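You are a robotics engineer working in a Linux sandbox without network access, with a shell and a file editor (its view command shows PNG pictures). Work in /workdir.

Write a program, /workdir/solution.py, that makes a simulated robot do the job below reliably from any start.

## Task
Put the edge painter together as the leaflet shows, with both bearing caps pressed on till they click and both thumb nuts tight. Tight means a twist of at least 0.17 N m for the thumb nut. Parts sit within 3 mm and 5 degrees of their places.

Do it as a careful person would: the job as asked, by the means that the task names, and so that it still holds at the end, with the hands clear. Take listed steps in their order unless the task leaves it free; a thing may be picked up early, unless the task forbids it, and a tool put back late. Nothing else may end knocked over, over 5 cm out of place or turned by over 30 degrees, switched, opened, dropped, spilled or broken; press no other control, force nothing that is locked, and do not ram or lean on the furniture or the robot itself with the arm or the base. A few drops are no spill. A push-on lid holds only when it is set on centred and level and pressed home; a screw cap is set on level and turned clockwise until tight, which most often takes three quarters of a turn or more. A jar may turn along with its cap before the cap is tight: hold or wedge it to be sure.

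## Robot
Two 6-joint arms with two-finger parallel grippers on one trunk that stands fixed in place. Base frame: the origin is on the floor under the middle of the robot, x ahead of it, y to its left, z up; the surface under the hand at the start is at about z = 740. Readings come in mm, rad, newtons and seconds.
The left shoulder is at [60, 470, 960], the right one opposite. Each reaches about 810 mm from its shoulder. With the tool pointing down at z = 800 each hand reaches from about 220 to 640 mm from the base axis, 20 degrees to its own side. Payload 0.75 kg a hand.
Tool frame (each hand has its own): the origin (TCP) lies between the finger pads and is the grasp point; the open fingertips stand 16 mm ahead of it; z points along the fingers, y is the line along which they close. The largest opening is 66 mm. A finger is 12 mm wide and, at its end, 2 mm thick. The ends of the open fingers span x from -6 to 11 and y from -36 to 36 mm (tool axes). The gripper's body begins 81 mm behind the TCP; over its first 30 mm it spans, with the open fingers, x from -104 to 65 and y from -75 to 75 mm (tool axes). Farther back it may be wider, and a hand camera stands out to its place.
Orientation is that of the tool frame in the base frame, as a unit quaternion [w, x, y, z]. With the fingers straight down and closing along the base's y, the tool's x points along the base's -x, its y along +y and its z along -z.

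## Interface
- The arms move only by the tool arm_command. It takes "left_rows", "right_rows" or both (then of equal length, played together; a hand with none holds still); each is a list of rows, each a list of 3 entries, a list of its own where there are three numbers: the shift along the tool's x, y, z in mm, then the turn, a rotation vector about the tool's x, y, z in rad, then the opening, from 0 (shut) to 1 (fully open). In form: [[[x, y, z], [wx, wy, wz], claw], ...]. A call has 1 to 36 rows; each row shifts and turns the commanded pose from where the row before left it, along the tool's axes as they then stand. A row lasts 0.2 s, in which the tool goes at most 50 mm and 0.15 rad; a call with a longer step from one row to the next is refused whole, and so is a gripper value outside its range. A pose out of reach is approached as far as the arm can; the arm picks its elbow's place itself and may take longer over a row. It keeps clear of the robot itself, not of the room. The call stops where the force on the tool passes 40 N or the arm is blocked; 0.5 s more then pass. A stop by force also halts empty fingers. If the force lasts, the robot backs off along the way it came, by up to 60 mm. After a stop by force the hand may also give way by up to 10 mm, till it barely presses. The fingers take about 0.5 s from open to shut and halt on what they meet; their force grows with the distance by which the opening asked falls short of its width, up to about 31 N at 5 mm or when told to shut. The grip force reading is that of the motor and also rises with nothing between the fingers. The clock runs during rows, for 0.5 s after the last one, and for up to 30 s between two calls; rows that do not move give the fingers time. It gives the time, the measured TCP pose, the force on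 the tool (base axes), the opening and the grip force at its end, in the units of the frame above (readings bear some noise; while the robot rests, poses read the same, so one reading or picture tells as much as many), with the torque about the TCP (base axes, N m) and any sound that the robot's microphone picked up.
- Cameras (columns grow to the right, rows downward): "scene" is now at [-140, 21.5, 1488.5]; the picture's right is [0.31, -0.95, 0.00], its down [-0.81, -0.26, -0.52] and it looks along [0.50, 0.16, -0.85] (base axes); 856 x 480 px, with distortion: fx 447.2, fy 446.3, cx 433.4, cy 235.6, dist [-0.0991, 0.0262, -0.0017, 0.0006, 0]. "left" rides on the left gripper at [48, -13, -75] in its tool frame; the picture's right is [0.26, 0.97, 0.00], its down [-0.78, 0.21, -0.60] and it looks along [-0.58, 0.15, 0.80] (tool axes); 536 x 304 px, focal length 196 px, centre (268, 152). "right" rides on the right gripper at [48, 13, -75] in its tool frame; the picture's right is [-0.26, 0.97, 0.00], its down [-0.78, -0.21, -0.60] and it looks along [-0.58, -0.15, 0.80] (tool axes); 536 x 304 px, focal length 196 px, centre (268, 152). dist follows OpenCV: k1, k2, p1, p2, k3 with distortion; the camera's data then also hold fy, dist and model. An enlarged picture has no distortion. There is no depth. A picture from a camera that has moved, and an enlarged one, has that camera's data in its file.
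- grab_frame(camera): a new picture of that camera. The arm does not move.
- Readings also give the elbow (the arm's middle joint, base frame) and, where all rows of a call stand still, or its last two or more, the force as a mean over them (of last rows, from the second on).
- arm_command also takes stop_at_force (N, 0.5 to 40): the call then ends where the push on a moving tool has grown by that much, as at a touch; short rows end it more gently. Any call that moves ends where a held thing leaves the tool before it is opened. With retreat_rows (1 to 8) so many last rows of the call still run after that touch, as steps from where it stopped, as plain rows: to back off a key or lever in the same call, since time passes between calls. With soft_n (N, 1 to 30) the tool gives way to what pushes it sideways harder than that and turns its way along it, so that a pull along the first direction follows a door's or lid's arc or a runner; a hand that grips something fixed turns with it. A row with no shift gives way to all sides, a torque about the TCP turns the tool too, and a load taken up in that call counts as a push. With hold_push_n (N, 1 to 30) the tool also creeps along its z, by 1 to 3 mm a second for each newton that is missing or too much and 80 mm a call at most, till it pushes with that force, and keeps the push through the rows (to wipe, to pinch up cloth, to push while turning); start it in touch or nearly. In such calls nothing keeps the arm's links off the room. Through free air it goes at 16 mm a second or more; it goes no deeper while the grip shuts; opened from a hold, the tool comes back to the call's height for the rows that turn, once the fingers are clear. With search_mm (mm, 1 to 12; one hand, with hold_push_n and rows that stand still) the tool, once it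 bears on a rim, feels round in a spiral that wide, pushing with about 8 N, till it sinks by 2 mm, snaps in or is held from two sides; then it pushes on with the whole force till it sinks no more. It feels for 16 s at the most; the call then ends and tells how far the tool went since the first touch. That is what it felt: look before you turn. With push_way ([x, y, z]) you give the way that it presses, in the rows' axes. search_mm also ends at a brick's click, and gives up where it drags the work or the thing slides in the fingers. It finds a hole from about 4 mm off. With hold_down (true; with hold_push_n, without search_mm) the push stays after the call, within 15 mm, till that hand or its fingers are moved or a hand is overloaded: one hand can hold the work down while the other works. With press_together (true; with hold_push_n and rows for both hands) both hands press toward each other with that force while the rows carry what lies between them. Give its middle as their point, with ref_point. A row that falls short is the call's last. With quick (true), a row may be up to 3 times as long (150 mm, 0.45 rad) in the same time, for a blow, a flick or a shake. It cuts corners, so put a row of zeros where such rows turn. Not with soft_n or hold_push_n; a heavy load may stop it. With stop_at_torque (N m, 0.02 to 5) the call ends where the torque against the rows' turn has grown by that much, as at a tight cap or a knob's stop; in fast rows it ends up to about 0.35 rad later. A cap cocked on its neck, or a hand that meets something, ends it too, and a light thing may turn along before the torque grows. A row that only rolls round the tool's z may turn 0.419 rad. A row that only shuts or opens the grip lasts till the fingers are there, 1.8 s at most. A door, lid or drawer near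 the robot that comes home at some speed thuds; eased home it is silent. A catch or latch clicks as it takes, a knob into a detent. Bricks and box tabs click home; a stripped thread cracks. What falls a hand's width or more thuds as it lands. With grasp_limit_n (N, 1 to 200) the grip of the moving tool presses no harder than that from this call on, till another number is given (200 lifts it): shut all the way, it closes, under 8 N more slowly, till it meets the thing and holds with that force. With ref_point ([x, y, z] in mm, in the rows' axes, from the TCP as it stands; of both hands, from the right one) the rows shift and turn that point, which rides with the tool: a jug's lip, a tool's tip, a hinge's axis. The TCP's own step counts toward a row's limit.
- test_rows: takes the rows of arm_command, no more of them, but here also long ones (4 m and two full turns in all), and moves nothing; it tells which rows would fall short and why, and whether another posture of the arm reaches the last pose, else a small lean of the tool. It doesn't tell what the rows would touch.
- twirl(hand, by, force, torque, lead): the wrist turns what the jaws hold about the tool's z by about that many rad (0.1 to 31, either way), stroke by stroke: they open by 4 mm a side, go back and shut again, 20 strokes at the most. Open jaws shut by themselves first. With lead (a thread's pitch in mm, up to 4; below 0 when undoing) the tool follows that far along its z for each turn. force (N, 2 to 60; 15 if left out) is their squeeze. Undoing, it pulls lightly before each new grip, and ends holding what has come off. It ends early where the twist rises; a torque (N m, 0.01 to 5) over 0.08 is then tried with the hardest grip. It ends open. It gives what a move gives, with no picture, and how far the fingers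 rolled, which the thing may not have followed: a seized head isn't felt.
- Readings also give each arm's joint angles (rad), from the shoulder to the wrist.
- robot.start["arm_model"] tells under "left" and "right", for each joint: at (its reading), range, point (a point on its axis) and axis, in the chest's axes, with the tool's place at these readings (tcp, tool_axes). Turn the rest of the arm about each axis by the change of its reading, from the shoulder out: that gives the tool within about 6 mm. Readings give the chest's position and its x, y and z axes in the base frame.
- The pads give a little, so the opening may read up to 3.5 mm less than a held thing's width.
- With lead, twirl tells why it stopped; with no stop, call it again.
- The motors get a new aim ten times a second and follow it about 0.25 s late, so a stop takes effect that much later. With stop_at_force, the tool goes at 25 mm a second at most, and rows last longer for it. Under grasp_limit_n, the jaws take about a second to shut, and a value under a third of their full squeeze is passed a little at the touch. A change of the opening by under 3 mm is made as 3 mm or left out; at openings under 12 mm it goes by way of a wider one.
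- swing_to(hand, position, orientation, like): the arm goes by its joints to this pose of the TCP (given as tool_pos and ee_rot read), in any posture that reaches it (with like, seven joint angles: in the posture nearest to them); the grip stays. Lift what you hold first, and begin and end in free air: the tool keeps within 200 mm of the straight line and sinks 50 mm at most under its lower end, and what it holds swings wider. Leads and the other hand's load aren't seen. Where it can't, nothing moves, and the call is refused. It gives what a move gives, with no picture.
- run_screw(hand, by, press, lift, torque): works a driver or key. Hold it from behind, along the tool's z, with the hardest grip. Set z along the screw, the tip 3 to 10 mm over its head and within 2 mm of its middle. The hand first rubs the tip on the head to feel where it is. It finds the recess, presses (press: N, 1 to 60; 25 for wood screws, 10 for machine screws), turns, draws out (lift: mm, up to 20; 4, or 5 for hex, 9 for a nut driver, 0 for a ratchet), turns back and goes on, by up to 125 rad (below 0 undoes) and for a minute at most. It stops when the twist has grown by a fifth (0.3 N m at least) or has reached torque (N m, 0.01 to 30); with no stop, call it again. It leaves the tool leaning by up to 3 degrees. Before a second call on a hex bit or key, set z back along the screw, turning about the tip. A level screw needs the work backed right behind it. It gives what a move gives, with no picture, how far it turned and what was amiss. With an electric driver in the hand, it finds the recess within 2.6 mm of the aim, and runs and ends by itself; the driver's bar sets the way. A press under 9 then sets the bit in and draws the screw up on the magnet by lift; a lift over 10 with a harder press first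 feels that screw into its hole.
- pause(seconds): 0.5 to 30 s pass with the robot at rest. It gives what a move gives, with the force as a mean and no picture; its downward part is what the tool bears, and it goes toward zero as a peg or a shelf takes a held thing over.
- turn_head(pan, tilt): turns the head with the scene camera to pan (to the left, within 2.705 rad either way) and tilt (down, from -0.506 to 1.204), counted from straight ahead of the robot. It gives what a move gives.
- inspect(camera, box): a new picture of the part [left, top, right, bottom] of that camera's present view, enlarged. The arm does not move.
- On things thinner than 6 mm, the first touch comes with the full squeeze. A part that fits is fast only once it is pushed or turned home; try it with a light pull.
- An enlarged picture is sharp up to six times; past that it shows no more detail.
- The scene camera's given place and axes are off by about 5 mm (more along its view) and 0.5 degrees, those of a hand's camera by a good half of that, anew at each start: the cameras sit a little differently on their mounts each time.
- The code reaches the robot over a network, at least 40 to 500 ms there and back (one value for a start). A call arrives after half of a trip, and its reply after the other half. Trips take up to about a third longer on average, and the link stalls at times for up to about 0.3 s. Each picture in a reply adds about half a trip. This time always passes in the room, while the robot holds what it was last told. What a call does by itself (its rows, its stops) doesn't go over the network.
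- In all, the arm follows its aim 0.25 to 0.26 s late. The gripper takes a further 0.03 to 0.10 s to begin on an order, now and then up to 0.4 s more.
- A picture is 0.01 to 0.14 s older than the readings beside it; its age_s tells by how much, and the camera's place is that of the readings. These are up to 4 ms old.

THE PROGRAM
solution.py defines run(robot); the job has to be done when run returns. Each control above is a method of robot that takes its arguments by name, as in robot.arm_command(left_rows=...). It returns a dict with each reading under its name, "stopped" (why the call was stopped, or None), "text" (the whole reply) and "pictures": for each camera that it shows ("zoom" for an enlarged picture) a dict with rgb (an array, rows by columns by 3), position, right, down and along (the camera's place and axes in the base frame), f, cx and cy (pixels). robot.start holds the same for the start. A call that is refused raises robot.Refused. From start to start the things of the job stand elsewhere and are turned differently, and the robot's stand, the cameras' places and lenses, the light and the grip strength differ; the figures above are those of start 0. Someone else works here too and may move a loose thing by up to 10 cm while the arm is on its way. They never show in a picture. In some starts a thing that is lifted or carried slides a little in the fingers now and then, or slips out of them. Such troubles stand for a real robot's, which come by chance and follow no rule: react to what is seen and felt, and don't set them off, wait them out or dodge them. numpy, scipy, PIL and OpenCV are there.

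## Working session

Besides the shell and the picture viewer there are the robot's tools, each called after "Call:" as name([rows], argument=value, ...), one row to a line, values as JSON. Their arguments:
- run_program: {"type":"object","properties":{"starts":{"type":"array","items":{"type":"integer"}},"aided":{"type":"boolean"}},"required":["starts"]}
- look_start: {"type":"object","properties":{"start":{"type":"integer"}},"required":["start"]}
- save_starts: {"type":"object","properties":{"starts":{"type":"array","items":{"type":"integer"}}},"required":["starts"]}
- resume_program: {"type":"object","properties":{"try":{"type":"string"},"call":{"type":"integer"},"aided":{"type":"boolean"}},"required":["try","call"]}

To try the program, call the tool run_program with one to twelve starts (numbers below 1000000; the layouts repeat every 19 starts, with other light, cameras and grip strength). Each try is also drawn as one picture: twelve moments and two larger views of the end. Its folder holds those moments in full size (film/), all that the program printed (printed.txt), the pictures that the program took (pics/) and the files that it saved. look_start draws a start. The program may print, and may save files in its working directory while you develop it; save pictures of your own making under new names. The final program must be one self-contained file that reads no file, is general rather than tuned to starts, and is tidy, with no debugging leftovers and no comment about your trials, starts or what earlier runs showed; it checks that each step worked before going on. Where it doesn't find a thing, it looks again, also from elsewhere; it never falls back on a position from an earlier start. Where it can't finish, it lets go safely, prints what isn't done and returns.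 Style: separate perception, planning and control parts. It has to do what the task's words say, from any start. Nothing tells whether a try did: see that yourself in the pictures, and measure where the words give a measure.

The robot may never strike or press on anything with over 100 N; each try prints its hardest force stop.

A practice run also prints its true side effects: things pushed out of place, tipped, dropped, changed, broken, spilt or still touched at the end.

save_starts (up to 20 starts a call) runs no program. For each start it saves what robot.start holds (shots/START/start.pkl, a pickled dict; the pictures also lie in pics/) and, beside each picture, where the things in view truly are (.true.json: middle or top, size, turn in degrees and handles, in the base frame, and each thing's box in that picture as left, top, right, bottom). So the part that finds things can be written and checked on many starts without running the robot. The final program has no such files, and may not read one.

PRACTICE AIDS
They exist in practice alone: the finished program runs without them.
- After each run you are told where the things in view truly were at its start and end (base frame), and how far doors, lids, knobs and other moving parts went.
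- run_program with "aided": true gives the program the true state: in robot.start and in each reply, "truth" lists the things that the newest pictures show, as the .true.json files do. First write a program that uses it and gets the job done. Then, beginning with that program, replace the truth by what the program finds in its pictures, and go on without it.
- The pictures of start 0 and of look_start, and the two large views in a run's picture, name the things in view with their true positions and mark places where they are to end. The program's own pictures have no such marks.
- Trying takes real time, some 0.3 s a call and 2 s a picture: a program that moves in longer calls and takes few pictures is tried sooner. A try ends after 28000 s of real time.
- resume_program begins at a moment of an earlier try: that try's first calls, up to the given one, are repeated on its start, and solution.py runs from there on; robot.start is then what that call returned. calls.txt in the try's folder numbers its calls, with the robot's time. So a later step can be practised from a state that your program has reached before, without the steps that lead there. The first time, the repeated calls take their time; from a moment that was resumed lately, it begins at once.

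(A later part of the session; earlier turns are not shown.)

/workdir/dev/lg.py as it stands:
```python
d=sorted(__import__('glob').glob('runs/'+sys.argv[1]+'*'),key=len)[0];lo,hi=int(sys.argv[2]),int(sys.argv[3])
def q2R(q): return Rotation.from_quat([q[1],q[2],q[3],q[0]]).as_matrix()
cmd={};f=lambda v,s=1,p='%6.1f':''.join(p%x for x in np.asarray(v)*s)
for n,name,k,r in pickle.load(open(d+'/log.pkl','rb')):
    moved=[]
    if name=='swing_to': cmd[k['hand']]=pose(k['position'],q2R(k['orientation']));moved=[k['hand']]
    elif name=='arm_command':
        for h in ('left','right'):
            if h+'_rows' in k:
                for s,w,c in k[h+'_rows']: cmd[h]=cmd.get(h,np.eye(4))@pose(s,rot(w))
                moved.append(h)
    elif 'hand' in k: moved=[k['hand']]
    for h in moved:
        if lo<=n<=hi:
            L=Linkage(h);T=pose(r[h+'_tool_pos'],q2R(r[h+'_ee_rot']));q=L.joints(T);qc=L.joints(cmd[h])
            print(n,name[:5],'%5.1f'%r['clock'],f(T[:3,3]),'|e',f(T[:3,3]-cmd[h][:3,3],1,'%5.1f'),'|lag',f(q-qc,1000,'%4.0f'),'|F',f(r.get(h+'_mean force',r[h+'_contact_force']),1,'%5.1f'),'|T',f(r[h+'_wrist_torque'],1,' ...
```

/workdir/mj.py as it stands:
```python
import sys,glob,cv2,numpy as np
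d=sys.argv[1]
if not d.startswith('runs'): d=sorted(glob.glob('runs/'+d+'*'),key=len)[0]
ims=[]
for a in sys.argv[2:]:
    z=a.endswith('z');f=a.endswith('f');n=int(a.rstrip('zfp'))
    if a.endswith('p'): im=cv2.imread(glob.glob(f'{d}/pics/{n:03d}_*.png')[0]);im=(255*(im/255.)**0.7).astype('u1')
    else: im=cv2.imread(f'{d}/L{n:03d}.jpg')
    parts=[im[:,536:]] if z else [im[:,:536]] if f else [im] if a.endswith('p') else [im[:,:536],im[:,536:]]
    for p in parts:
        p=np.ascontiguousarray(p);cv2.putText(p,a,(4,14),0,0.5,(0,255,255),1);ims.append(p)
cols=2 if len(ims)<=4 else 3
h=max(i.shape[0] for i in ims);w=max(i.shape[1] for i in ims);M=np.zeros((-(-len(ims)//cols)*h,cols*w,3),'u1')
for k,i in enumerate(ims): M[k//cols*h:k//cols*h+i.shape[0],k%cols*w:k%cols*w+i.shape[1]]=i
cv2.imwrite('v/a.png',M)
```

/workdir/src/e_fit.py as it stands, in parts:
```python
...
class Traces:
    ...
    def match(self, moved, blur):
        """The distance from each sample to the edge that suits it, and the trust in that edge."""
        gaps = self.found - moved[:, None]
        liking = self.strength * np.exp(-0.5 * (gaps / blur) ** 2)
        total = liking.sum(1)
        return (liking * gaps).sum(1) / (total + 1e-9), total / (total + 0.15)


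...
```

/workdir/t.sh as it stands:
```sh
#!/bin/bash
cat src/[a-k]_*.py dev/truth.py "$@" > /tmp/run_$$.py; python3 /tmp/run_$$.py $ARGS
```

```bash
cd /workdir && python3 chk.py 045; grep -n "TROUBLE" runs/045_start130/notes.txt | tail -4; awk '/INJECTED loss of the thumb/{f=1} f' runs/045_start130/notes.txt | grep -v "lined\|measured\|look \|guess\|shut" | cut -c1-130 | grep -B16 -A12 -m2 "missed the thumb"; echo; grep -B12 -A3 -m1 "in the way" runs/045_start129/notes.txt | cut -c1-130
```

```text
045_start129 parts 8 worst mm 1.4 turn 1 tilt 0 | heard {'snap': 2} | firmed ['T', 'T'] | troubles 8
045_start130 parts 8 worst mm 1.5 turn 0 tilt 0 | heard {'snap': 2} | firmed ['F', 'F', 'F', 'T'] | troubles 9
045_start131 parts 8 worst mm 1.0 turn 1 tilt 0 | heard {'snap': 2} | firmed ['F', 'F', 'F', 'F'] | troubles 7
045_start132 parts 8 worst mm 1.1 turn 1 tilt 0 | heard {'snap': 2} | firmed ['T', 'T'] | troubles 7
519:738 TROUBLE INJECTED loss of the thumb nut
618:897 TROUBLE the fingers missed the thumb nut on its stud
647:978 TROUBLE the fingers missed the thumb nut on its stud
703:1065 TROUBLE the thumb nut slipped out of the fingers
823 stroke False -2.68 20.50
828 seated thumb nut [-0.1 -0.5 0.1 | 0.5 -2.0 -0.0] 0.76 317
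830 at nut [-0.3 -0.8 1.6 | 0.5 0.4 -0.8] 1.30
831   yaw ([426.0, 139.0], -90.0, [152.0])
832 stroke False -2.65 20.70
837 seated thumb nut [0.0 -0.3 -0.2 | -0.4 -1.1 -0.3] 0.75 316
841 settled [-0.2 -1.1 0.2 | -0.2 0.0 -1.3]
842 at nut [0.0 -1.0 0.3 | -0.2 -0.0 -1.9] 0.24
843   yaw ([426.0, 139.0], -90.0, [214.0])
845 stroke True -0.48 0.00
850 sought frame [9.7 9.5 0.0 | 0.0 0.0 -13.9] 0.22 0.80 274
850 seated thumb nut [0.1 -0.4 0.1 | -0.3 -0.0 -0.0] 0.78 38
873 settled [0.8 -3.0 5.7 | -0.5 -0.2 0.2]
885 settled [1.0 -2.9 5.6 | -0.4 -0.6 0.2]
895 settled [1.0 -2.6 5.8 | -0.7 -0.5 0.4]
896 at nut [1.0 -2.8 5.9 | -0.7 -0.6 0.6] 0.30
897 TROUBLE the fingers missed the thumb nut on its stud
900 STATE thumb nut
904 survey misses frame 0.39 1463
904 found frame [446.78 161.21 739.98] [-0. -0.  1.]
907 seated thumb nut [-0.3 -0.3 -0.8 | -1.6 0.1 1.8] 0.73 286
907 STATE screw
917 seated thumb nut [0.1 -1.0 0.4 | 0.7 0.5 0.1] 0.78 202
944 settled [7.3 2.2 11.3 | 0.1 -1.4 -0.1]
960 settled [6.8 1.5 11.3 | 0.4 -1.0 0.2]
976 settled [6.7 0.9 11.2 | 0.2 -1.7 -0.2]
977 at nut [6.7 1.0 11.5 | 0.2 -1.7 -0.1] 0.73
978 TROUBLE the fingers missed the thumb nut on its stud
982 STATE thumb nut
989 seated thumb nut [-0.2 -0.6 -0.0 | 1.6 -1.5 -0.6] 0.78 350
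989 STATE screw
998 seated thumb nut [-0.1 -0.7 -0.3 | 0.1 -1.6 0.4] 0.79 276
1008 at nut [-0.6 -0.3 -2.2 | -0.5 -0.2 -0.2] 0.43
1009   yaw ([445.0, 161.0], -118.0, [115.0])
1011 stroke True 2.17 20.70
1016 seated thumb nut [0.1 -0.3 -0.4 | -1.7 -0.5 0.0] 0.75 288
1020 at nut [-1.4 -0.1 -1.6 | 0.4 0.0 -0.4] 0.00
1021   yaw ([445.0, 161.0], -118.0, [110.0])
1023 stroke True 2.57 20.90
1028 seated thumb nut [0.2 -0.3 -0.2 | -1.4 -1.0 -0.0] 0.76 286

192 look left [-0.0 -0.3 0.1 | 0.1 -0.1 -0.0] sup 0.79 n 2331 fr77 cr76 ro80 de82 tr83 wi83 nu84 ca85 1.3s
195 look left [0.2 -0.1 -0.1 | 0.0 -0.1 0.0] sup 0.78 n 1869 fr77 cr78 ro81 de80 tr80 wi83 ca84 1.2s
195 lined up 0 0.87 6.50
197 settled [-1.3 0.8 0.5 | 0.0 0.4 0.2]
198   shut 16.30 24.30
200 look left [-0.1 -0.1 -0.1 | -0.0 0.0 0.0] sup 0.75 n 1655 fr76 cr76 ro75 de67 tr82 ca84 1.3s
200    measured 0.85 0.84 0.00
200 hold wiper [-0.7 0.2 -0.1 | -0.3 -0.1 0.9] 0.85 198
205 look left [0.2 -0.1 0.0 | 0.1 -0.0 -0.1] sup 0.73 n 1655 fr69 cr78 ro77 de82 tr58 nu75 ca8 1.2s
205    measured 0.82 0.82 0.00
205 hold wiper [-0.0 -0.0 0.0 | -0.3 0.3 0.0] 0.82 222
207 lined up 1 1.27 10.97
209 TROUBLE something is in the way of the wiper
211 STATE trough
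211 MOVE wiper left w17 lean 6>0 skew 0 [373.  50.] -> [315. 169.] 
214 look left [-0.0 -0.2 -0.3 | 0.1 0.0 0.0] sup 0.75 n 1680 fr72 cr79 ro79 de85 tr55 nu77 ca9 1.1s
```

```bash
cd /workdir && python3 - <<'EOF'
import glob,re,collections,numpy as np
rows=[]
for d in sorted(glob.glob('runs/037_start*')+glob.glob('runs/04[015]_start*')):
    L=open(d+'/notes.txt').read().splitlines();seq=[];h=None
    def flush():
        global seq
        if seq: rows.append((d[5:],seq))
        seq=[]
    for l in L:
        if 'STATE screw' in l: flush()
        m=re.match(r'\d+ at nut \[.*\] (\S+)',l)
        if m: h=float(m.group(1))
        m=re.match(r'\d+ (stroke|firmed) (\w)\w+ (\S+) .*?(\S+)$',l)
        if m: seq.append((h,m.group(1)[0]+m.group(2),float(m.group(3)),float(m.group(4))))
    flush()
rem=[]
for d,seq in rows:
    k=next((i for i,s in enumerate(seq) if s[1]=='sT' and s[0]<2.4),None)
    if k is None or len(seq)<6: print('odd',d,[(s[0],s[1]) for s in seq]);continue
    turned=2.65-abs(seq[k][2])*np.sign(seq[k][2]*(-seq[k-1][2])) if True else 0
    true=turned/6.283
    rem.append([seq[k-j][0]-(true+0.843*j) for j in range(3)]+[seq[k][0],seq[k-1][0],turned,seq[k][3],k,len(seq)])
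    if seq[k][3]<19 or seq[k][0]>1.3: print(d,[(s[0],s[1],s[2],s[3]) for s in seq[k-1:]])
rem=np.array(rem);np.set_printoptions(precision=2,suppress=True,linewidth=150)
print(len(rem),'err0 err1 err2 h_stop h_before turned gap k n');print(np.percentile(rem,[0,5,25,50,75,95,100],axis=0))
EOF
ARGS="045_start130 840 846" ./t.sh dev/lg.py 2>&1 | cut -c1-260; grep -B12 -A4 -m1 "stroke True.* 0.00$" runs/041_start88/notes.txt | grep -v "lined\|measured\|look " | cut -c1-120
```

```text
041_start88 [(1.03, 'sF', -2.68, 20.5), (0.18, 'sT', 0.18, 0.0)]
odd 041_start88 [(0.65, 'sT'), (0.0, 'sT'), (0.51, 'fF'), (0.6, 'fF')]
045_start130 [(1.3, 'sF', -2.65, 20.7), (0.24, 'sT', -0.48, 0.0)]
odd 045_start130 [(0.43, 'sT'), (0.0, 'sT'), (0.0, 'fF'), (0.0, 'fF')]
75 err0 err1 err2 h_stop h_before turned gap k n
[[-0.26 -1.05 -1.23  0.    0.    0.9   0.    7.    8.  ]
 [-0.24 -0.83 -0.99  0.    0.26  0.98 20.1   7.   10.  ]
 [-0.12 -0.37 -0.33  0.13  0.69  1.22 20.3   7.   10.  ]
 [ 0.1  -0.03 -0.01  0.29  1.02  1.36 20.4   7.   10.  ]
 [ 0.35  0.29  0.32  0.56  1.35  1.5  20.5   7.   10.  ]
 [ 0.73  0.78  0.84  0.93  1.84  1.67 20.6   7.   11.  ]
 [ 1.02  1.23  1.07  1.25  2.3   3.13 20.7   7.   11.  ]]
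840 arm_c 1419.0  397.8 198.2 816.9 |e  -3.2  1.6 -3.7 |lag    1   7   2   2   8 -19 |F  -2.1  2.0  0.8 |T   0.00 -0.05 -0.01 |g 30.6 
841 arm_c 1420.6  396.9 198.8 811.1 |e  -2.2  0.7 -2.1 |lag    1   4   1   4   5 -22 |F  -2.3  1.6  0.9 |T  -0.01  0.00  0.01 |g 30.6 
842 arm_c 1421.7  397.1 198.9 811.2 |e  -4.3  3.1-11.3 |lag    1  23   5  -2   1 -13 |F   0.4  0.8  0.2 |T   0.03  0.04  0.00 |g 30.6 
843 arm_c 1423.2  397.3 198.9 811.3 |e  -4.1  3.1-11.2 |lag    2  24   4  -4   2 -14 |F  -1.7  1.3  0.2 |T   0.02 -0.06  0.02 |g 20.7 
844 arm_c 1430.4  400.4 204.3 811.4 |e   0.2  9.9-11.1 |lag  -14  28  -6 -11  212183 |F   0.0  0.2  1.9 |T   0.06  0.03 -0.01 |g 0.0 stopped in row 22 (left hand): the held thing left the tool;
845 swing 1431.6  400.6 204.6 811.4 |e  -4.3  3.3-11.6 |lag    1  24   5  -2   1   2 |F   1.3 -0.6  0.1 |T   0.08  0.07  0.04 |g 0.0 
846 arm_c 1432.7  400.6 204.6 811.4 |e  -4.5  3.0-11.6 |lag    1  24   5   0   1  -5 |F   0.5 -0.4  0.1 |T   0.04  0.07 -0.01 |g 0.0 
539   yaw ([400.0, 101.0], -98.0, [95.0])
540 stroke False -2.68 0.04 20.50
545 seated thumb nut [-0.3 0.4 -0.0 | 0.8 -1.3 0.4] 0.77 314
551 settled [-0.1 -0.6 -0.8 | 0.2 0.4 -1.3]
552 at nut [0.8 -1.5 -0.1 | 0.2 0.3 -1.7] 0.18
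553   shut 20.50 24.20
553   yaw ([402.0, 101.0], -99.0, [155.0])
555 stroke True 0.18 0.00 0.00
560 sought frame [9.1 5.5 0.0 | -0.0 -0.1 -10.2] 0.15 0.77 257
```

```bash
cd /workdir && awk '$1>=897 && $1<=945' runs/045_start130/notes.txt | grep -v "guess\|measured" | cut -c1-130; ARGS="045_start130 907 930" ./t.sh dev/lg.py 2>&1 | cut -c1-150; python3 mj.py 045_start130 917z
```

```text
897   shut 0.00 18.60
897 TROUBLE the fingers missed the thumb nut on its stud
900 STATE thumb nut
904 survey misses frame 0.39 1463
904 found frame [446.78 161.21 739.98] [-0. -0.  1.]
907 look left [0.0 0.0 0.1 | -0.1 -0.0 -0.0] sup 0.72 n 2367 fr74 cr80 nu84 1.3s
907 seated thumb nut [-0.3 -0.3 -0.8 | -1.6 0.1 1.8] 0.73 286
907 STATE screw
911 look left [0.0 0.1 -0.1 | 0.0 0.0 0.0] sup 0.76 n 1911 fr74 1.2s
917 look left [0.1 0.0 -0.1 | 0.0 0.0 0.0] sup 0.76 n 1245 fr77 1.0s
917 seated thumb nut [0.1 -1.0 0.4 | 0.7 0.5 0.1] 0.78 202
929 lined up 11 5.66 11.04
942 lined up 11 5.44 11.22
944 settled [7.3 2.2 11.3 | 0.1 -1.4 -0.1]
908 arm_c 1536.2  457.1 234.5 846.1 |e  -3.6  3.2-21.6 |lag   -2  45   3  -0  -5  -6 |F   4.8 -1.9 -0.8 |T   0.05  0.09 -0.01 |g 30.6 
909 arm_c 1538.7  453.0 231.8 830.9 |e   0.8 -1.4 -4.3 |lag    1  14  -8   1  -1  -7 |F   0.5 -0.7  2.3 |T   0.01  0.03  0.01 |g 30.6 
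912 arm_c 1542.1  453.1 230.6 822.6 |e   4.3  3.8  9.9 |lag   -9 -16 -11  -8  23  -5 |F  -4.3  7.1 23.2 |T  -0.01  0.48 -0.15 |g 30.6 
913 arm_c 1543.4  453.1 230.9 823.0 |e  -6.5 -0.4-11.1 |lag    5  22   4   8   6  -2 |F  -4.4  1.1  6.4 |T  -0.12  0.05  0.01 |g 31.1 
914 arm_c 1544.8  453.5 231.2 823.6 |e  -6.1 -0.1-10.5 |lag    6  20   4   3   5   1 |F  -2.3  0.0  1.8 |T  -0.02  0.00  0.01 |g 30.6 
915 arm_c 1546.1  454.0 231.5 823.7 |e  -5.6  0.2-10.4 |lag    6  21   3   1   6  -4 |F  -0.2 -0.9 -0.5 |T  -0.03 -0.01 -0.01 |g 30.6 
918 arm_c 1549.0  455.8 230.4 823.2 |e   3.8  4.0 10.0 |lag   -9 -23   2  -7   7  -3 |F  -7.4  6.7 19.2 |T  -0.07  0.35 -0.07 |g 30.6 
919 arm_c 1550.3  455.7 230.5 822.9 |e   5.4  1.0 10.9 |lag   -4 -23  -2 -10  -1   3 |F  -1.2  4.9 17.3 |T  -0.10  0.14 -0.13 |g 29.9 
920 arm_c 1551.7  455.8 230.4 822.9 |e   7.1  2.9 12.0 |lag  -14 -24  -3   1   1  -9 |F  -1.5  5.5 17.2 |T  -0.14  0.19  0.00 |g 30.1 
921 arm_c 1553.1  455.8 230.2 823.0 |e   7.9  3.6 13.2 |lag  -15 -28  -1  -1  -3  -7 |F  -2.4  5.5 18.6 |T  -0.17  0.17 -0.01 |g 30.1 
922 arm_c 1554.5  455.6 230.0 823.0 |e   8.6  4.3 14.3 |lag  -17 -31  -0  -2  -2  -8 |F  -0.2  5.3 16.8 |T  -0.16  0.12  0.01 |g 29.9 
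923 arm_c 1555.8  455.6 230.0 823.1 |e   9.3  5.2 14.8 |lag  -19 -31  -2  -4  -0  -7 |F  -1.6  6.3 20.5 |T  -0.17  0.16 -0.06 |g 29.9 
924 arm_c 1557.1  455.8 230.3 822.8 |e   7.5  2.4 14.5 |lag   -8 -32   0 -12  -3   1 |F  -0.2  5.3 18.4 |T  -0.07  0.24 -0.07 |g 29.7 
925 arm_c 1558.4  455.5 230.2 823.3 |e   5.8  8.7 -2.1 |lag  -19  12 -14 -10  15  -1 |F   1.9  5.7 14.3 |T   0.01  0.31 -0.04 |g 29.9 
926 arm_c 1559.7  455.1 229.9 823.3 |e  10.1  6.4 15.1 |lag  -20 -36   6 -11 -10  -0 |F  -0.6  7.9 19.4 |T  -0.17  0.15 -0.01 |g 29.4 
927 arm_c 1561.1  455.3 230.3 823.1 |e   8.1  2.8 14.9 |lag   -8 -34   2 -17  -7   5 |F   0.2  6.6 18.6 |T  -0.11  0.11 -0.11 |g 29.7 
928 arm_c 1562.4  455.2 229.8 823.2 |e  11.0  6.6 15.1 |lag  -19 -32  -0 -17  -5   6 |F  -1.8  8.3 22.5 |T  -0.19  0.17 -0.02 |g 29.4 
929 arm_c 1563.7  455.5 230.2 823.0 |e   8.7  3.0 14.9 |lag  -10 -32  -1 -15  -4  -2 |F  -1.5  7.9 19.4 |T  -0.09  0.15 -0.05 |g 29.7 
930 arm_c 1565.1  455.3 230.0 823.0 |e  12.6 10.0 12.1 |lag  -27 -20 -11 -17   8  -7 |F   3.1  9.3 24.8 |T   0.04  0.42 -0.11 |g 29.2 
```

View /workdir/v/a.png

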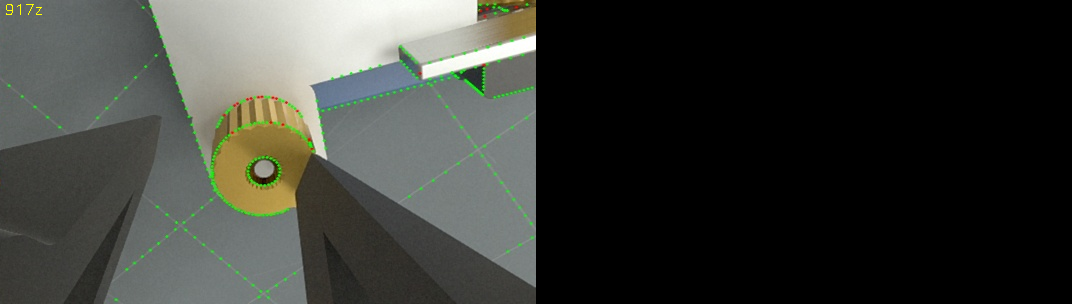

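```bash
cd /workdir && wc -l src/*.py && cat src/l_skills.py
```

```text
    94 src/a_geom.py
    63 src/b_kin.py
   148 src/c_shape.py
   241 src/d_parts.py
   229 src/e_fit.py
    95 src/f_world.py
    68 src/g_calib.py
   159 src/g_find.py
   246 src/h_sight.py
   263 src/j_plan.py
   265 src/k_arm.py
   295 src/l_skills.py
   136 src/m_job.py
  2302 total


# ======================================================================== control: skills

class Skills:
    """What the hands can do. One arm works at a time, while the other is parked."""
    SEATED = 2.6  # the height over its seat above which a part has not gone in
    HOLE_SHADE, PRESS_GAP = 0.85, 14.0
    STROKE, NUT_GAP, NUT_DEPTH, NUT_PUSH = 5.3, 31.0, 4.5, 9.0
    NUT_CAUGHT, NUT_DOWN = 4.6, 2.4  # heights over its seat below which a nut has caught the thread, and is on the deck
    TIGHT, FIRM = 0.18, 0.24  # N m

    def __init__(self, robot, world):
        self.world = world
        self.arms = [Arm(robot, world, hand) for hand in ("left", "right")]
        self.sight, self.planner = Sight(robot, world), Planner(world, self.arms)

    def park(self, but=None):
        for arm in self.arms:
            if arm is not but:
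                arm.park()

    def _go(self, arm, tool, gap=None):
        self.park(but=arm)
        if arm.load is None:
            arm.claw = (gap or Gripper.WIDEST) / Gripper.WIDEST
        arm.travel(tool)

    def withdraw(self):
        """Backs the arms out of whatever they were doing. What they carry stays in the fingers."""
        for arm in self.arms:
            if arm.aim is not None and not arm.parked:
                with contextlib.suppress(Trouble):
                    arm.relax()
                with contextlib.suppress(Trouble):
                    if arm.load is None:
                        arm.open_to(arm.gap + 6)
                    arm.slide(arm.tool() @ shift(z=-30) if arm.load is None else shift(z=30) @ arm.tool(), free=False)

    def calibrate(self, arm):
        """Finds the camera's place on the hand, and from a few views of the mat how the arm truly stands."""
        for count in range(4):
            self._go(arm, self.planner.calibration_view(arm, count == 0))
            for gap in (30, Gripper.WIDEST) * (count < 2):
                arm.open_to(gap)
                self.sight.find_mount(arm)
            self.sight.look(arm, apply(arm.tool() @ arm.mount, corners((-60, -40, 200), (60, 40, 200))))
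        arm.calibrated = True

    def _view(self, thing, point, distance, facing=EZ):
        """Brings a free hand's camera to look at a point; gives its arm, or None if no hand gets there."""
        arm, tool, _ = self.planner.view(thing, point, distance, facing)
        if arm:
            self._go(arm, tool)
        return arm

    def sweep(self):
        """Searches the workplace with the hands' cameras till no thing is lost."""
        for y, x in itertools.product((0, -140, 140, -280, 260), (-160, -20, 120)):
            point = apply(self.world.mat, (x, y, 0))
            arm = self.world.lost() and self._view(None, point, 260)
            if arm:
                with contextlib.suppress(Trouble):
                    self.sight.look(arm, point + corners((-70, -70, 0), (70, 70, 0)))
                    self.sight.seek_nearby()

    def examine(self, thing):
        """Makes sure on which side a thing lies, and which way a cap's holes face."""
        point, sides = thing.pose[:3, 3], [unit(side * thing.pose[:3, 2] + 0.3 * EZ) for side in (1, -1)]
        facing = min(sides, key=lambda side: self.planner.view(thing, point, 200, side)[2]) if thing.kind is CAP else EZ
        arm = self._view(thing, point, 200, facing)
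        if arm is None:
            raise Trouble("no camera gets a view of the " + thing.kind.name)
        self.sight.rest_of(arm, thing)
        if thing.kind is CAP:
            flips = [UPRIGHT, turn(EY, np.pi)]
            shades = [self.sight.hole_shade(thing.pose @ flip) for flip in flips]
            for k, flip in enumerate(flips):
                face = -(thing.pose @ flip)[:3, 2]
                if shades[k] is None and (shades[1 - k] or 1) > self.HOLE_SHADE and face[2] > -0.5:
                    self.sight.look_at(self._view(thing, point, 200, unit(face + 0.3 * EZ)) or arm, thing)
                    shades[k] = self.sight.hole_shade(thing.pose @ flip)
            thing.pose = thing.pose @ flips[np.argmin([shade or self.HOLE_SHADE for shade in shades])]
        thing.examined = True

    def _take_hold(self, move):
        arm, thing = move.arm, move.thing
        self._go(arm, move.taking(thing.pose) @ shift(z=-50), move.wide)
        self.sight.look_at(arm, thing)
        arm.poise(move.taking(thing.pose), 6.0)
        self.sight.look_at(arm, thing)
        target, planned = move.taking(thing.pose), inv(move.grip)
        arm.settle(target, 1.0)
        if not arm.shut_on(move.width):
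            raise Trouble("the fingers missed the " + thing.kind.name)
        miss = offset(inv(arm.tool()) @ target @ planned, planned)
        arm.take(thing, move.width, nudged(planned, miss * (1, 0, 1, 0, 1, 0)))

    def _let_go(self, move):
        move.arm.release(move.parting)
        move.arm.slide(move.arm.tool() @ shift(z=-35))

    def transfer(self, move):
        """Takes a thing, unless it is in the hand already, and brings it to the move's goal."""
        arm = move.arm
        if arm.load is None:
            self._take_hold(move)
            self.sight.watch_load(arm, lifted=False)
            arm.slide(shift(z=35) @ arm.tool(), free=False)
        if move.seat is None:
            self._set_down(move)
        else:
            self._insert(move)

    def _set_down(self, move):
        arm, thing = move.arm, move.thing

        def tool(height):
            axes = (move.goal @ move.grip)[:3, :3]
            return pose(move.goal[:3, 3] + height * EZ - axes @ arm.hold[:3, 3], axes)

        self._go(arm, tool(22))
        with contextlib.suppress(Trouble):
            self.sight.watch_load(arm)
        arm.poise(tool(0), 6.0)
        arm.line_up(tool(0), 6.0, 10, 1.5)
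        if arm.lower(tool(0)[2, 3], 0.7 * arm.LIGHT_PUSH) > 7:
            raise Trouble("something is in the way of the " + thing.kind.name)
        note("release", offset(arm.tool(), tool(0)))
        arm.relax()
        thing.put(move.goal, 2, 2)
        self._let_go(move)
        self.sight.look_at(arm, thing)
        note("put down", offset(thing.pose, move.goal))

    def drag(self, move):
        """Slides the frame over the table, since it is too heavy to lift."""
        arm, frame = move.arm, move.thing
        self._take_hold(move)
        try:
            arm.drag(move.goal @ inv(frame.pose) @ arm.tool())
            arm.relax()
        finally:
            step = offset(arm.tool() @ arm.hold, frame.pose)
            frame.put(nudged(frame.pose, step * (1, 1, 0, 0, 0, 1)), 2, 2)
            self._let_go(move)
        self.sight.look_at(arm, frame)
        note("dragged", offset(frame.pose, move.goal))

    def _insert(self, move):
        """Lines the thing in hand up with its seat and lowers it home; tries again from wherever it catches."""
        arm, thing, frame = move.arm, move.thing, self.world.frame
        level, end = ENTRY[thing.kind], REST_HEIGHT.get(thing.kind, 0.0)

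        def tool(height):
            return shift(z=height) @ frame.pose @ move.seat @ inv(arm.hold)

        def height():
            return arm.tool()[2, 3] - tool(0)[2, 3]

        def watch():
            self.sight.watch_load(arm)
            self.sight.confirm(frame)
            if thing.kind is not ROLLER and norm(rotvec(arm.hold @ move.grip)) > 9 * DEG:
                raise Trouble("the %s has turned in the fingers" % thing.kind.name)

        def sinks(touch, depth):
            """Bears lightly on the thing at the height touch, and feels round till it has sunk below depth."""
            arm.lower(tool(touch)[2, 3], arm.LIGHT_PUSH)
            note("lowered", thing.kind.name, offset(arm.tool(), tool(touch)))
            for radius in (1.9, 3.0, 4.0):
                if height() > depth:
                    arm.rub(tool(touch), radius, tool(depth)[2, 3])
                    note("rubbed", offset(arm.tool(), tool(touch)))
            return height() <= depth

        self._go(arm, tool(level + 24))
        watch()
        for attempt in range(4):
            arm.poise(tool(level), 7.0)
            watch()
            arm.line_up(pose(0.7 * (attempt > 1) * rot(EZ * 2.1 * attempt)[0]) @ tool(level), 7.0, thing.kind.radius, 0.55)
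            if sinks(level, level - 2.2):
                if height() > end + 5:
                    arm.slide(tool(end + 2), 5.0, False)
                if sinks(end, end + self.SEATED):
                    break
        else:
            raise Trouble("the %s does not go into its place" % thing.kind.name)
        arm.relax()
        thing.seat, thing.clicked = shift(z=end) @ move.seat, False
        self._let_go(move)

    def check_seat(self, thing):
        """Looks whether a thing sits on its seat, also from elsewhere. If not, it and what it carries count as loose or lost."""
        frame, arm = self.world.frame, next((arm for arm in self.arms if not arm.parked), None)
        for side in range(3):
            if side or arm is None:
                arm = self._view(frame, (frame.pose @ thing.seat)[:3, 3], 160, unit(EZ + rot(EZ * 2.1 * side)[0] * 0.6))
            place = arm and self.sight.seat_error(arm, thing)
            if place is not None and thing.kind.sits(place, thing.seat):
                if thing.kind is TROUGH:
                    thing.seat = shift(np.clip(place[0, 3], -1, 1) - thing.seat[0, 3]) @ thing.seat
                return
        if thing.kind is NUT and place is not None and NUT.sits(place, shift(z=-THREAD_LENGTH) @ thing.seat):
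            place = place @ OVERTURNED  # it slides down the stud if it is upside down
        for part in (self.world.wiper, thing) if thing.kind is TROUGH else (thing,):
            if part.seat is not None:
                part.unseat(None if place is None else frame.pose @ place @ inv(thing.seat) @ part.seat)
        raise Trouble("the %s does not sit in its place" % thing.kind.name)

    def clip(self, cap):
        """Presses on a cap with the fingertips, harder and harder, till it clicks. It may have clicked as it was set on."""
        frame, home = self.world.frame, shift(z=SEATS[CAP][0][2, 3] - cap.seat[2, 3]) @ cap.seat
        arm, grip = self.planner.presser(home)

        def tool(height):
            return shift(z=height) @ frame.pose @ grip

        self._go(arm, tool(24), self.PRESS_GAP)
        self.sight.look_at(arm, frame)
        arm.poise(tool(REST_HEIGHT[CAP]), 6.0)
        self.sight.look_at(arm, frame)
        arm.line_up(tool(REST_HEIGHT[CAP]), 6.0, 10, 0.9)
        arm.lower(tool(REST_HEIGHT[CAP])[2, 3], arm.LIGHT_PUSH)
        cap.clicked |= self.world.heard("snap")
        for force in (14, 20, 25)[:2 if cap.clicked else 3]:
            miss = offset(arm.tool(), tool(0))
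            note("pressing", force, miss, cap.clicked)
            if miss[2] < -3 or norm(miss[:2]) > 5:
                raise Trouble("the fingers have slid off the bearing cap")
            arm.press(force)
            if self.world.heard("snap"):
                cap.seat, cap.clicked = home, True
                break
        note("pressed", cap.clicked, offset(arm.tool(), tool(0)))
        arm.relax()
        arm.slide(arm.tool() @ shift(z=-35))
        if not cap.clicked:
            raise Trouble("the bearing cap does not click")

    def _over_nut(self, arm, nut, aside, roll):
        """The pose in which the upright hand holds a nut, aside of its TCP, with its last joint at the reading roll."""
        centre = (self.world.frame.pose @ nut.seat)[:3, 3]
        return upright(arm, centre + (Gripper.TIP[2] - self.NUT_DEPTH) * EZ, roll) @ shift(-aside)

    def _grip_nut(self, arm, nut, aside, roll):
        """Turns the open hand back, measures the nut's height and takes hold of it anew. Gives that height over its seat."""
        side, home = arm.linkage.side, SEATS[NUT][0][2, 3]
        arm.relax()
        arm.open_to(self.NUT_GAP)
        arm.roll(side * (arm.q[5] - roll), pace=0.4, rest=1)
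        place = self.sight.seat_error(arm, nut)
        if place is None or norm(place[:2, 3] - nut.seat[:2, 3]) > 3:
            raise Trouble("the thumb nut is not on its stud")
        nut.seat = shift(z=np.clip(place[2, 3], home, home + THREAD_LENGTH + 1) - nut.seat[2, 3]) @ nut.seat
        target = self._over_nut(arm, nut, aside, roll)
        arm.line_up(target, 0.0, 12, 0.9)
        if abs(arm.tool()[2, 3] - target[2, 3]) > 2.2:
            arm.poise(target, 5.0)
            arm.settle(target, 0.9)
        arm.relax()
        note("at nut", offset(arm.tool(), target), nut.seat[2, 3] - home)
        if not arm.shut_on(NUT.widths[0]):
            raise Trouble("the fingers missed the thumb nut on its stud")
        return nut.seat[2, 3] - home

    def screw(self, nut):
        """Runs a nut down its stud stroke by stroke, till it is on the deck and resists with the twist asked for."""
        arm = self.planner.turner((self.world.frame.pose @ nut.seat)[:3, 3])
        start, stopped, stops = arm.linkage.side * self.STROKE / 2, False, 0
        self._go(arm, shift(z=25) @ self._over_nut(arm, nut, 2.0, start), self.NUT_GAP)
        self.sight.look_at(arm, self.world.frame)
        arm.poise(self._over_nut(arm, nut, 2.0, start), 1.5)
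        for _ in range(13):
            aside, angle = (3.5, 1.5) if stopped else (2.0, self.STROKE)
            height = self._grip_nut(arm, nut, aside, start)
            if height > self.NUT_CAUGHT:
                arm.press(self.NUT_PUSH)
            stopped = arm.roll(angle, aside, stop_at_torque=self.TIGHT)
            note("stroke", stopped, arm.q[5], arm.gap)
            stops += stopped and height < self.NUT_DOWN
            if stops == 2:
                break
            nut.seat = shift(z=-min(height, THREAD_PITCH * angle / (2 * np.pi)) * (not stopped)) @ nut.seat
        if not stops:
            raise Trouble("the thumb nut does not get tight")
        for _ in range(2):
            self._grip_nut(arm, nut, 3.5, start)
            stopped = arm.roll(1.0, 3.5, stop_at_torque=self.FIRM)
            note("firmed", stopped, arm.q[5], arm.gap)
            if stopped:
                break
        arm.open_to(self.NUT_GAP)
        arm.slide(arm.tool() @ shift(z=-30))
```

```bash
cd /workdir && cat src/k_arm.py
```

```text
# ======================================================================== control: one arm

class Arm:
    """One arm. Poses that it is given or tells are true ones, as far as its calibration knows.

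    Each joint trails its command by a play that depends on the way it last moved. The arm learns these lags, and
    commands a joint that is to stay put to the middle of its play.
    """
    STIFFNESS = np.array([250.0, 165.0, 320.0, 150.0, 150.0, 50.0])
    SCATTER = np.array([0.8, 0.0, 3.0, 2.5, 2.8, 3.0]) * 1e-3
    SHOULDER, LIGHT_PUSH = np.eye(6)[1], 0.012

    def __init__(self, robot, world, hand):
        self.robot, self.world, self.hand = robot, world, hand
        self.linkage = Linkage(hand)
        self.calibration = Calibration(self.linkage)
        self.q, self.aim, self.claw, self.gap = None, None, 1.0, Gripper.WIDEST
        self.load, self.hold, self.load_width = None, None, 0.0
        self.calibrated = False
        self.lags, self.home = np.zeros((2, 6)), pose(self.linkage.shoulder + (270, 0, 90), rot(EY * np.pi))
        self._note(robot.start)
        self.given_mount = inv(self.linkage.tool(self.q)) @ Picture(robot.start["pictures"][hand]).camera
        self.mount, self.mount_covariance = self.given_mount, spread(3.5, 0.3)

    def _note(self, reply):
        w, *xyz = reply[self.hand + "_ee_rot"]
        tool = pose(reply[self.hand + "_tool_pos"], Rotation.from_quat([*xyz, w]).as_matrix())
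        self._note_joints(self.linkage.fused(np.delete(reply[self.hand + "_joint angles"], 2), tool))
        self.gap = float(reply[self.hand + "_finger_gap"])
        self.world.sounds += str(reply.get("heard") or "")

    def _note_joints(self, q):
        self.calibration.fade(0.0 if self.q is None else norm(q - self.q))
        self.q = q

    def note_camera(self, camera):
        self._note_joints(self.linkage.fused(self.q, camera @ inv(self.given_mount)))

    def tool(self):
        return self.calibration.tool(self.q)

    def joints(self, tool):
        q = self.calibration.joints(tool)
        if not self.linkage.allows(q, -0.04):
            raise Trouble("the arm can't reach a pose")
        return q

    def _command(self, q, way):
        """The command that brings each joint to q if it moves forward (way 1), backward (-1) or not at all (0)."""
        load = self.linkage.loads(q)[1]
        lags = self.lags + 1e-3 * np.array([[-3.3, 1.3 * load - 4, -3.3, -2.8, -6, -5], [2.9, 4 * load + 13, 15, 4, 4, 3]])
        return q - (lags[0] * (1 + way) + lags[1] * (1 - way)) / 2

    def _learn(self, wanted, way):
        miss = (self.q - wanted).clip(-0.008, 0.008) * (0.3, 0.3, 0.3, 0.2, 0.2, 0.2)
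        self.lags = (self.lags + miss * np.array([way > 0.9, way < -0.9])).clip(-0.015, 0.015)

    def jump(self, q):
        """Goes by the joints. This also makes the command known again after the robot has changed it."""
        command = self._command(q, np.zeros(6))
        aim = self.linkage.tool(command)
        x, y, z, w = Rotation.from_matrix(aim[:3, :3]).as_quat().tolist()
        try:
            reply = self.robot.swing_to(hand=self.hand, position=aim[:3, 3].tolist(), orientation=[w, x, y, z],
                                        like=np.insert(command, 2, 0).tolist())
        except self.robot.Refused:
            self.aim = self.linkage.tool(self.q) if self.aim is None else self.aim
            return
        self._note(reply)
        self.aim = self.linkage.tool(self.q) if reply["stopped"] else aim

    def _play(self, aims, rest, **options):
        """Commands the poses in turn, a row each, and some rows that stand still. Tells why the robot stopped, if it did."""
        steps = [inv(before) @ after for before, after in zip([self.aim] + aims, aims)]
        rows = [[step[:3, 3].tolist(), rotvec(step).tolist(), self.claw] for step in steps + [np.eye(4)] * rest]
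        for first in range(0, len(rows), 36):
            try:
                reply = self.robot.arm_command(**{self.hand + "_rows": rows[first:first + 36]}, **options)
                self._note(reply)
            except self.robot.Refused as refusal:
                reply = {"stopped": str(refusal)}
            if reply["stopped"]:
                self.aim = self.linkage.tool(self.q)
                self.jump(self.q)
                return reply["stopped"]
        self.aim = aims[-1] if aims else self.aim

    def _send(self, commands, pace, rest=1):
        """Leads the command through joint angles, by at most pace mm a row."""
        aims = [self.aim]
        for command in commands:
            start, step = aims[-1], offset(self.linkage.tool(command), aims[-1])
            count = int(max(norm(step[:3]) / pace, norm(step[3:]) / 0.14)) + 1
            aims += [nudged(start, step * (k + 1) / count) for k in range(count)]
        reason = self._play(aims[1:], rest)
        if self.load is not None and self.gap < self.load_width - 5:
            name, self.load.held, self.load = self.load.kind.name, False, None
            raise Trouble("the %s slipped out of the fingers" % name)
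        if reason:
            note("stopped", reason)
            raise Trouble("the %s arm was stopped on its way" % self.hand)

    def _follow(self, path, pace, free=True):
        """Goes through joint readings."""
        steps = np.diff([self.q, *path], axis=0)
        ways = np.tanh(steps * len(path) / 0.003)
        commands = [self._command(q, way) for q, way in zip(path, ways)]
        if norm(offset(self.linkage.tool(self._command(self.q, ways[0])), self.aim)[:3]) > pace:
            self._send([self._command(self.q, 0.8 * ways[0])], 40, 0)
        self._send(commands, pace)
        if free:
            self._learn(path[-1], ways[-1])

    def _line(self, tool):
        start = self.tool()
        step = offset(tool, start)
        count = int(max(norm(step[:3]) / 15, norm(step[3:]) / 0.1)) + 1
        return [self.joints(nudged(start, step * (k + 1) / count)) for k in range(count)]

    def slide(self, tool, pace=18.0, free=True):
        """Goes straight to a pose."""
        self._follow(self._line(tool), pace, free)

    def drag(self, tool):
        """Goes straight to a pose with a thing that rubs on the table."""
        self._send([self._command(q, np.zeros(6)) for q in self._line(tool)], 5.0, 2)

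    def _skin(self):
        points = Gripper.shape(Gripper.WIDEST).skin
        return points if self.load is None else np.vstack([points, apply(self.hold, self.load.kind.shape.skin)])

    def _raised(self, q):
        """The posture lifted till hand and load are above all things, and drawn in as far as that needs."""
        tool, skin = self.calibration.tool(q), self._skin()
        lift = max(World.ABOVE_ALL - apply(tool, skin)[:, 2].min(), 0)
        inward = unit((self.linkage.shoulder - tool[:3, 3]) * (1, 1, 0))
        for pull in range(0, 120, 5):
            place = pose(lift * EZ + pull * inward) @ tool
            raised = self.calibration.joints(place)
            if self.linkage.allows(raised, -0.04) and (self.world.mat is None or self.world.room(apply(place, skin)).min() > 8):
                return raised
        return q

    def travel(self, tool):
        """Goes over all things to a pose."""
        goal = self.joints(tool)
        first, last = self._raised(self.q), self._raised(goal)
        count = int(np.abs(last - first).max() / 0.12) + 1
        path = [self._raised(first + (last - first) * k / count) for k in range(count + 1)]
        path = [q for q in path if min(norm(q - self.q), norm(q - goal)) > 0.01]
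        self._follow(path + [goal], 48.0 if self.load is None else 35.0)

    @property
    def parked(self):
        return self.aim is not None and norm(self.tool()[:3, 3] - self.home[:3, 3]) < 40

    def park(self):
        """Goes to rest at its own side, out of the scene camera's view."""
        if not self.parked:
            if self.aim is not None:
                self.travel(self.home)
            self.jump(self.joints(self.home))

    def _lowered(self, q, height):
        """The posture in which the shoulder alone has brought the tool to a height."""
        q = q.copy()
        for _ in range(2):
            q[1] += (height - self.calibration.tool(q)[2, 3]) / self.linkage.jacobian(q)[2, 1]
        return q

    def poise(self, tool, above, pace=12.0):
        """Goes to where the shoulder alone still has to lower the tool by some mm to reach the pose."""
        self.slide(self.calibration.tool(self._lowered(self.joints(tool), tool[2, 3] + above)), pace)

    def line_up(self, tool, above, size, tolerance):
        """Hovers some mm above a pose, and trims the other joints till lowering the shoulder alone would meet it.

        size is that of the thing in hand.
        """
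        weights, level = np.diag([1, 1, 1, 15 + 0.3 * size, 15 + 0.3 * size, size]), tool[2, 3]
        for attempt in range(12):
            landing = self._lowered(self.q, level)
            error = weights @ offset(tool @ shift(z=12), self.calibration.tool(landing) @ shift(z=12))
            if norm(error) < tolerance * (1 + 0.1 * attempt) and self.tool()[2, 3] < level + above + 6:
                break
            jacobian = weights @ self.linkage.jacobian(landing)
            reach = np.linalg.norm(jacobian - np.outer(jacobian[:, 1], jacobian[2] / jacobian[2, 1]), axis=0)
            options = []
            for used in list(itertools.product((0, 1), (1,), (0, 1), (0, 1), (0, 1), (0, 1)))[1:]:
                step = np.linalg.lstsq(jacobian * used, error, rcond=None)[0]
                options.append((norm(jacobian @ step - error) ** 2 + 0.4 * norm(self.SCATTER * reach * used) ** 2, step * used))
            wanted = self.q + 0.85 * min(options, key=lambda option: option[0])[1] * (1 - self.SHOULDER)
            if not -3 < self.calibration.tool(wanted)[2, 3] - level - above < 5:
                wanted = self._lowered(wanted, level + above)
            way = np.sign(wanted - self.q)
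            self._send([self._command(wanted, way + 0.25 * (-1) ** attempt * self.SHOULDER * (way == 0))], 40, int(way[1] != 0))
            self._learn(wanted, way)
        note("lined up", attempt, norm(error), self.tool()[2, 3] - level)

    def lower(self, height, push=0.0):
        """Lowers the tool with the shoulder alone, and commands that joint farther by the angle push.

        Tells how far above the height the tool has come to rest.
        """
        start = self.q
        self._send([self._command(start, 0.8 * self.SHOULDER)], 40, 0)
        self._send([self._command(self._lowered(start, height) + push * self.SHOULDER, self.SHOULDER)], 5.0)
        return self.tool()[2, 3] - height

    def settle(self, tool, tolerance):
        """Comes down to a pose from just above it, and again if that ends too far off."""
        for attempt in range(3):
            if attempt:
                self.poise(tool, 5.0)
            self.line_up(tool, 5.0, 10, tolerance)
            self.lower(tool[2, 3])
            note("settled", offset(self.tool(), tool))
            if np.abs(offset(self.tool(), tool)[:3]).max() < 1.3 + tolerance:
                break

    def rub(self, tool, radius, floor):
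        """Leads the tool round a small level circle about a pose, step by step, till it has sunk to the height floor.

        The wrist alone does this; the other joints keep up their push.
        """
        angles = np.linspace(0, 2 * np.pi, 9) + radius
        circle = radius * np.column_stack([np.cos(angles), np.sin(angles), 0 * angles])
        by_wrist = np.vstack([np.zeros((3, 3)), np.linalg.inv(self.linkage.jacobian(self.q)[[0, 1, 5], 3:])])
        centre = self.linkage.joints(self.aim) + by_wrist @ (0.8 * offset(tool, self.tool())[[0, 1, 5]].clip(-3, 3))
        for command in (*(centre + circle @ by_wrist.T), centre):
            if self.tool()[2, 3] > floor:
                self._send([command], 40, 0)

    def press(self, force, pace=5.0):
        """Bears down from a touch with about this force."""
        torques = self.linkage.jacobian(self.q)[2] * -1e-3 * force
        self._send([self._command(self.q, np.zeros(6)) + torques / self.STIFFNESS], pace, 3)

    def relax(self):
        self._send([self._command(self.q, np.zeros(6))], 20, 0)

    def roll(self, angle, aside=0.0, pace=0.148, rest=0, **options):
        """Turns the hand about a line along the fingers, aside of the TCP toward its x. Tells whether it was stopped."""
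        count = int(abs(angle) / pace) + 1
        aims = [self.aim @ shift(aside) @ turn(EZ, angle * (k + 1) / count) @ shift(-aside) for k in range(count)]
        return self._play(aims, rest, **options) is not None

    def open_to(self, gap):
        self.claw = float(np.clip(gap / Gripper.WIDEST, 0, 1))
        self._send([], 1, 2)

    def shut_on(self, width):
        """Shuts the fingers, and tells whether they hold something of that width."""
        self.open_to(0)
        return -4.5 < self.gap - width < 2

    def take(self, thing, width, hold):
        self.load, self.load_width, self.hold, thing.held = thing, width, hold, True

    def release(self, gap):
        if self.load is not None:
            self.load.held, self.load = False, None
        self.open_to(gap)
```

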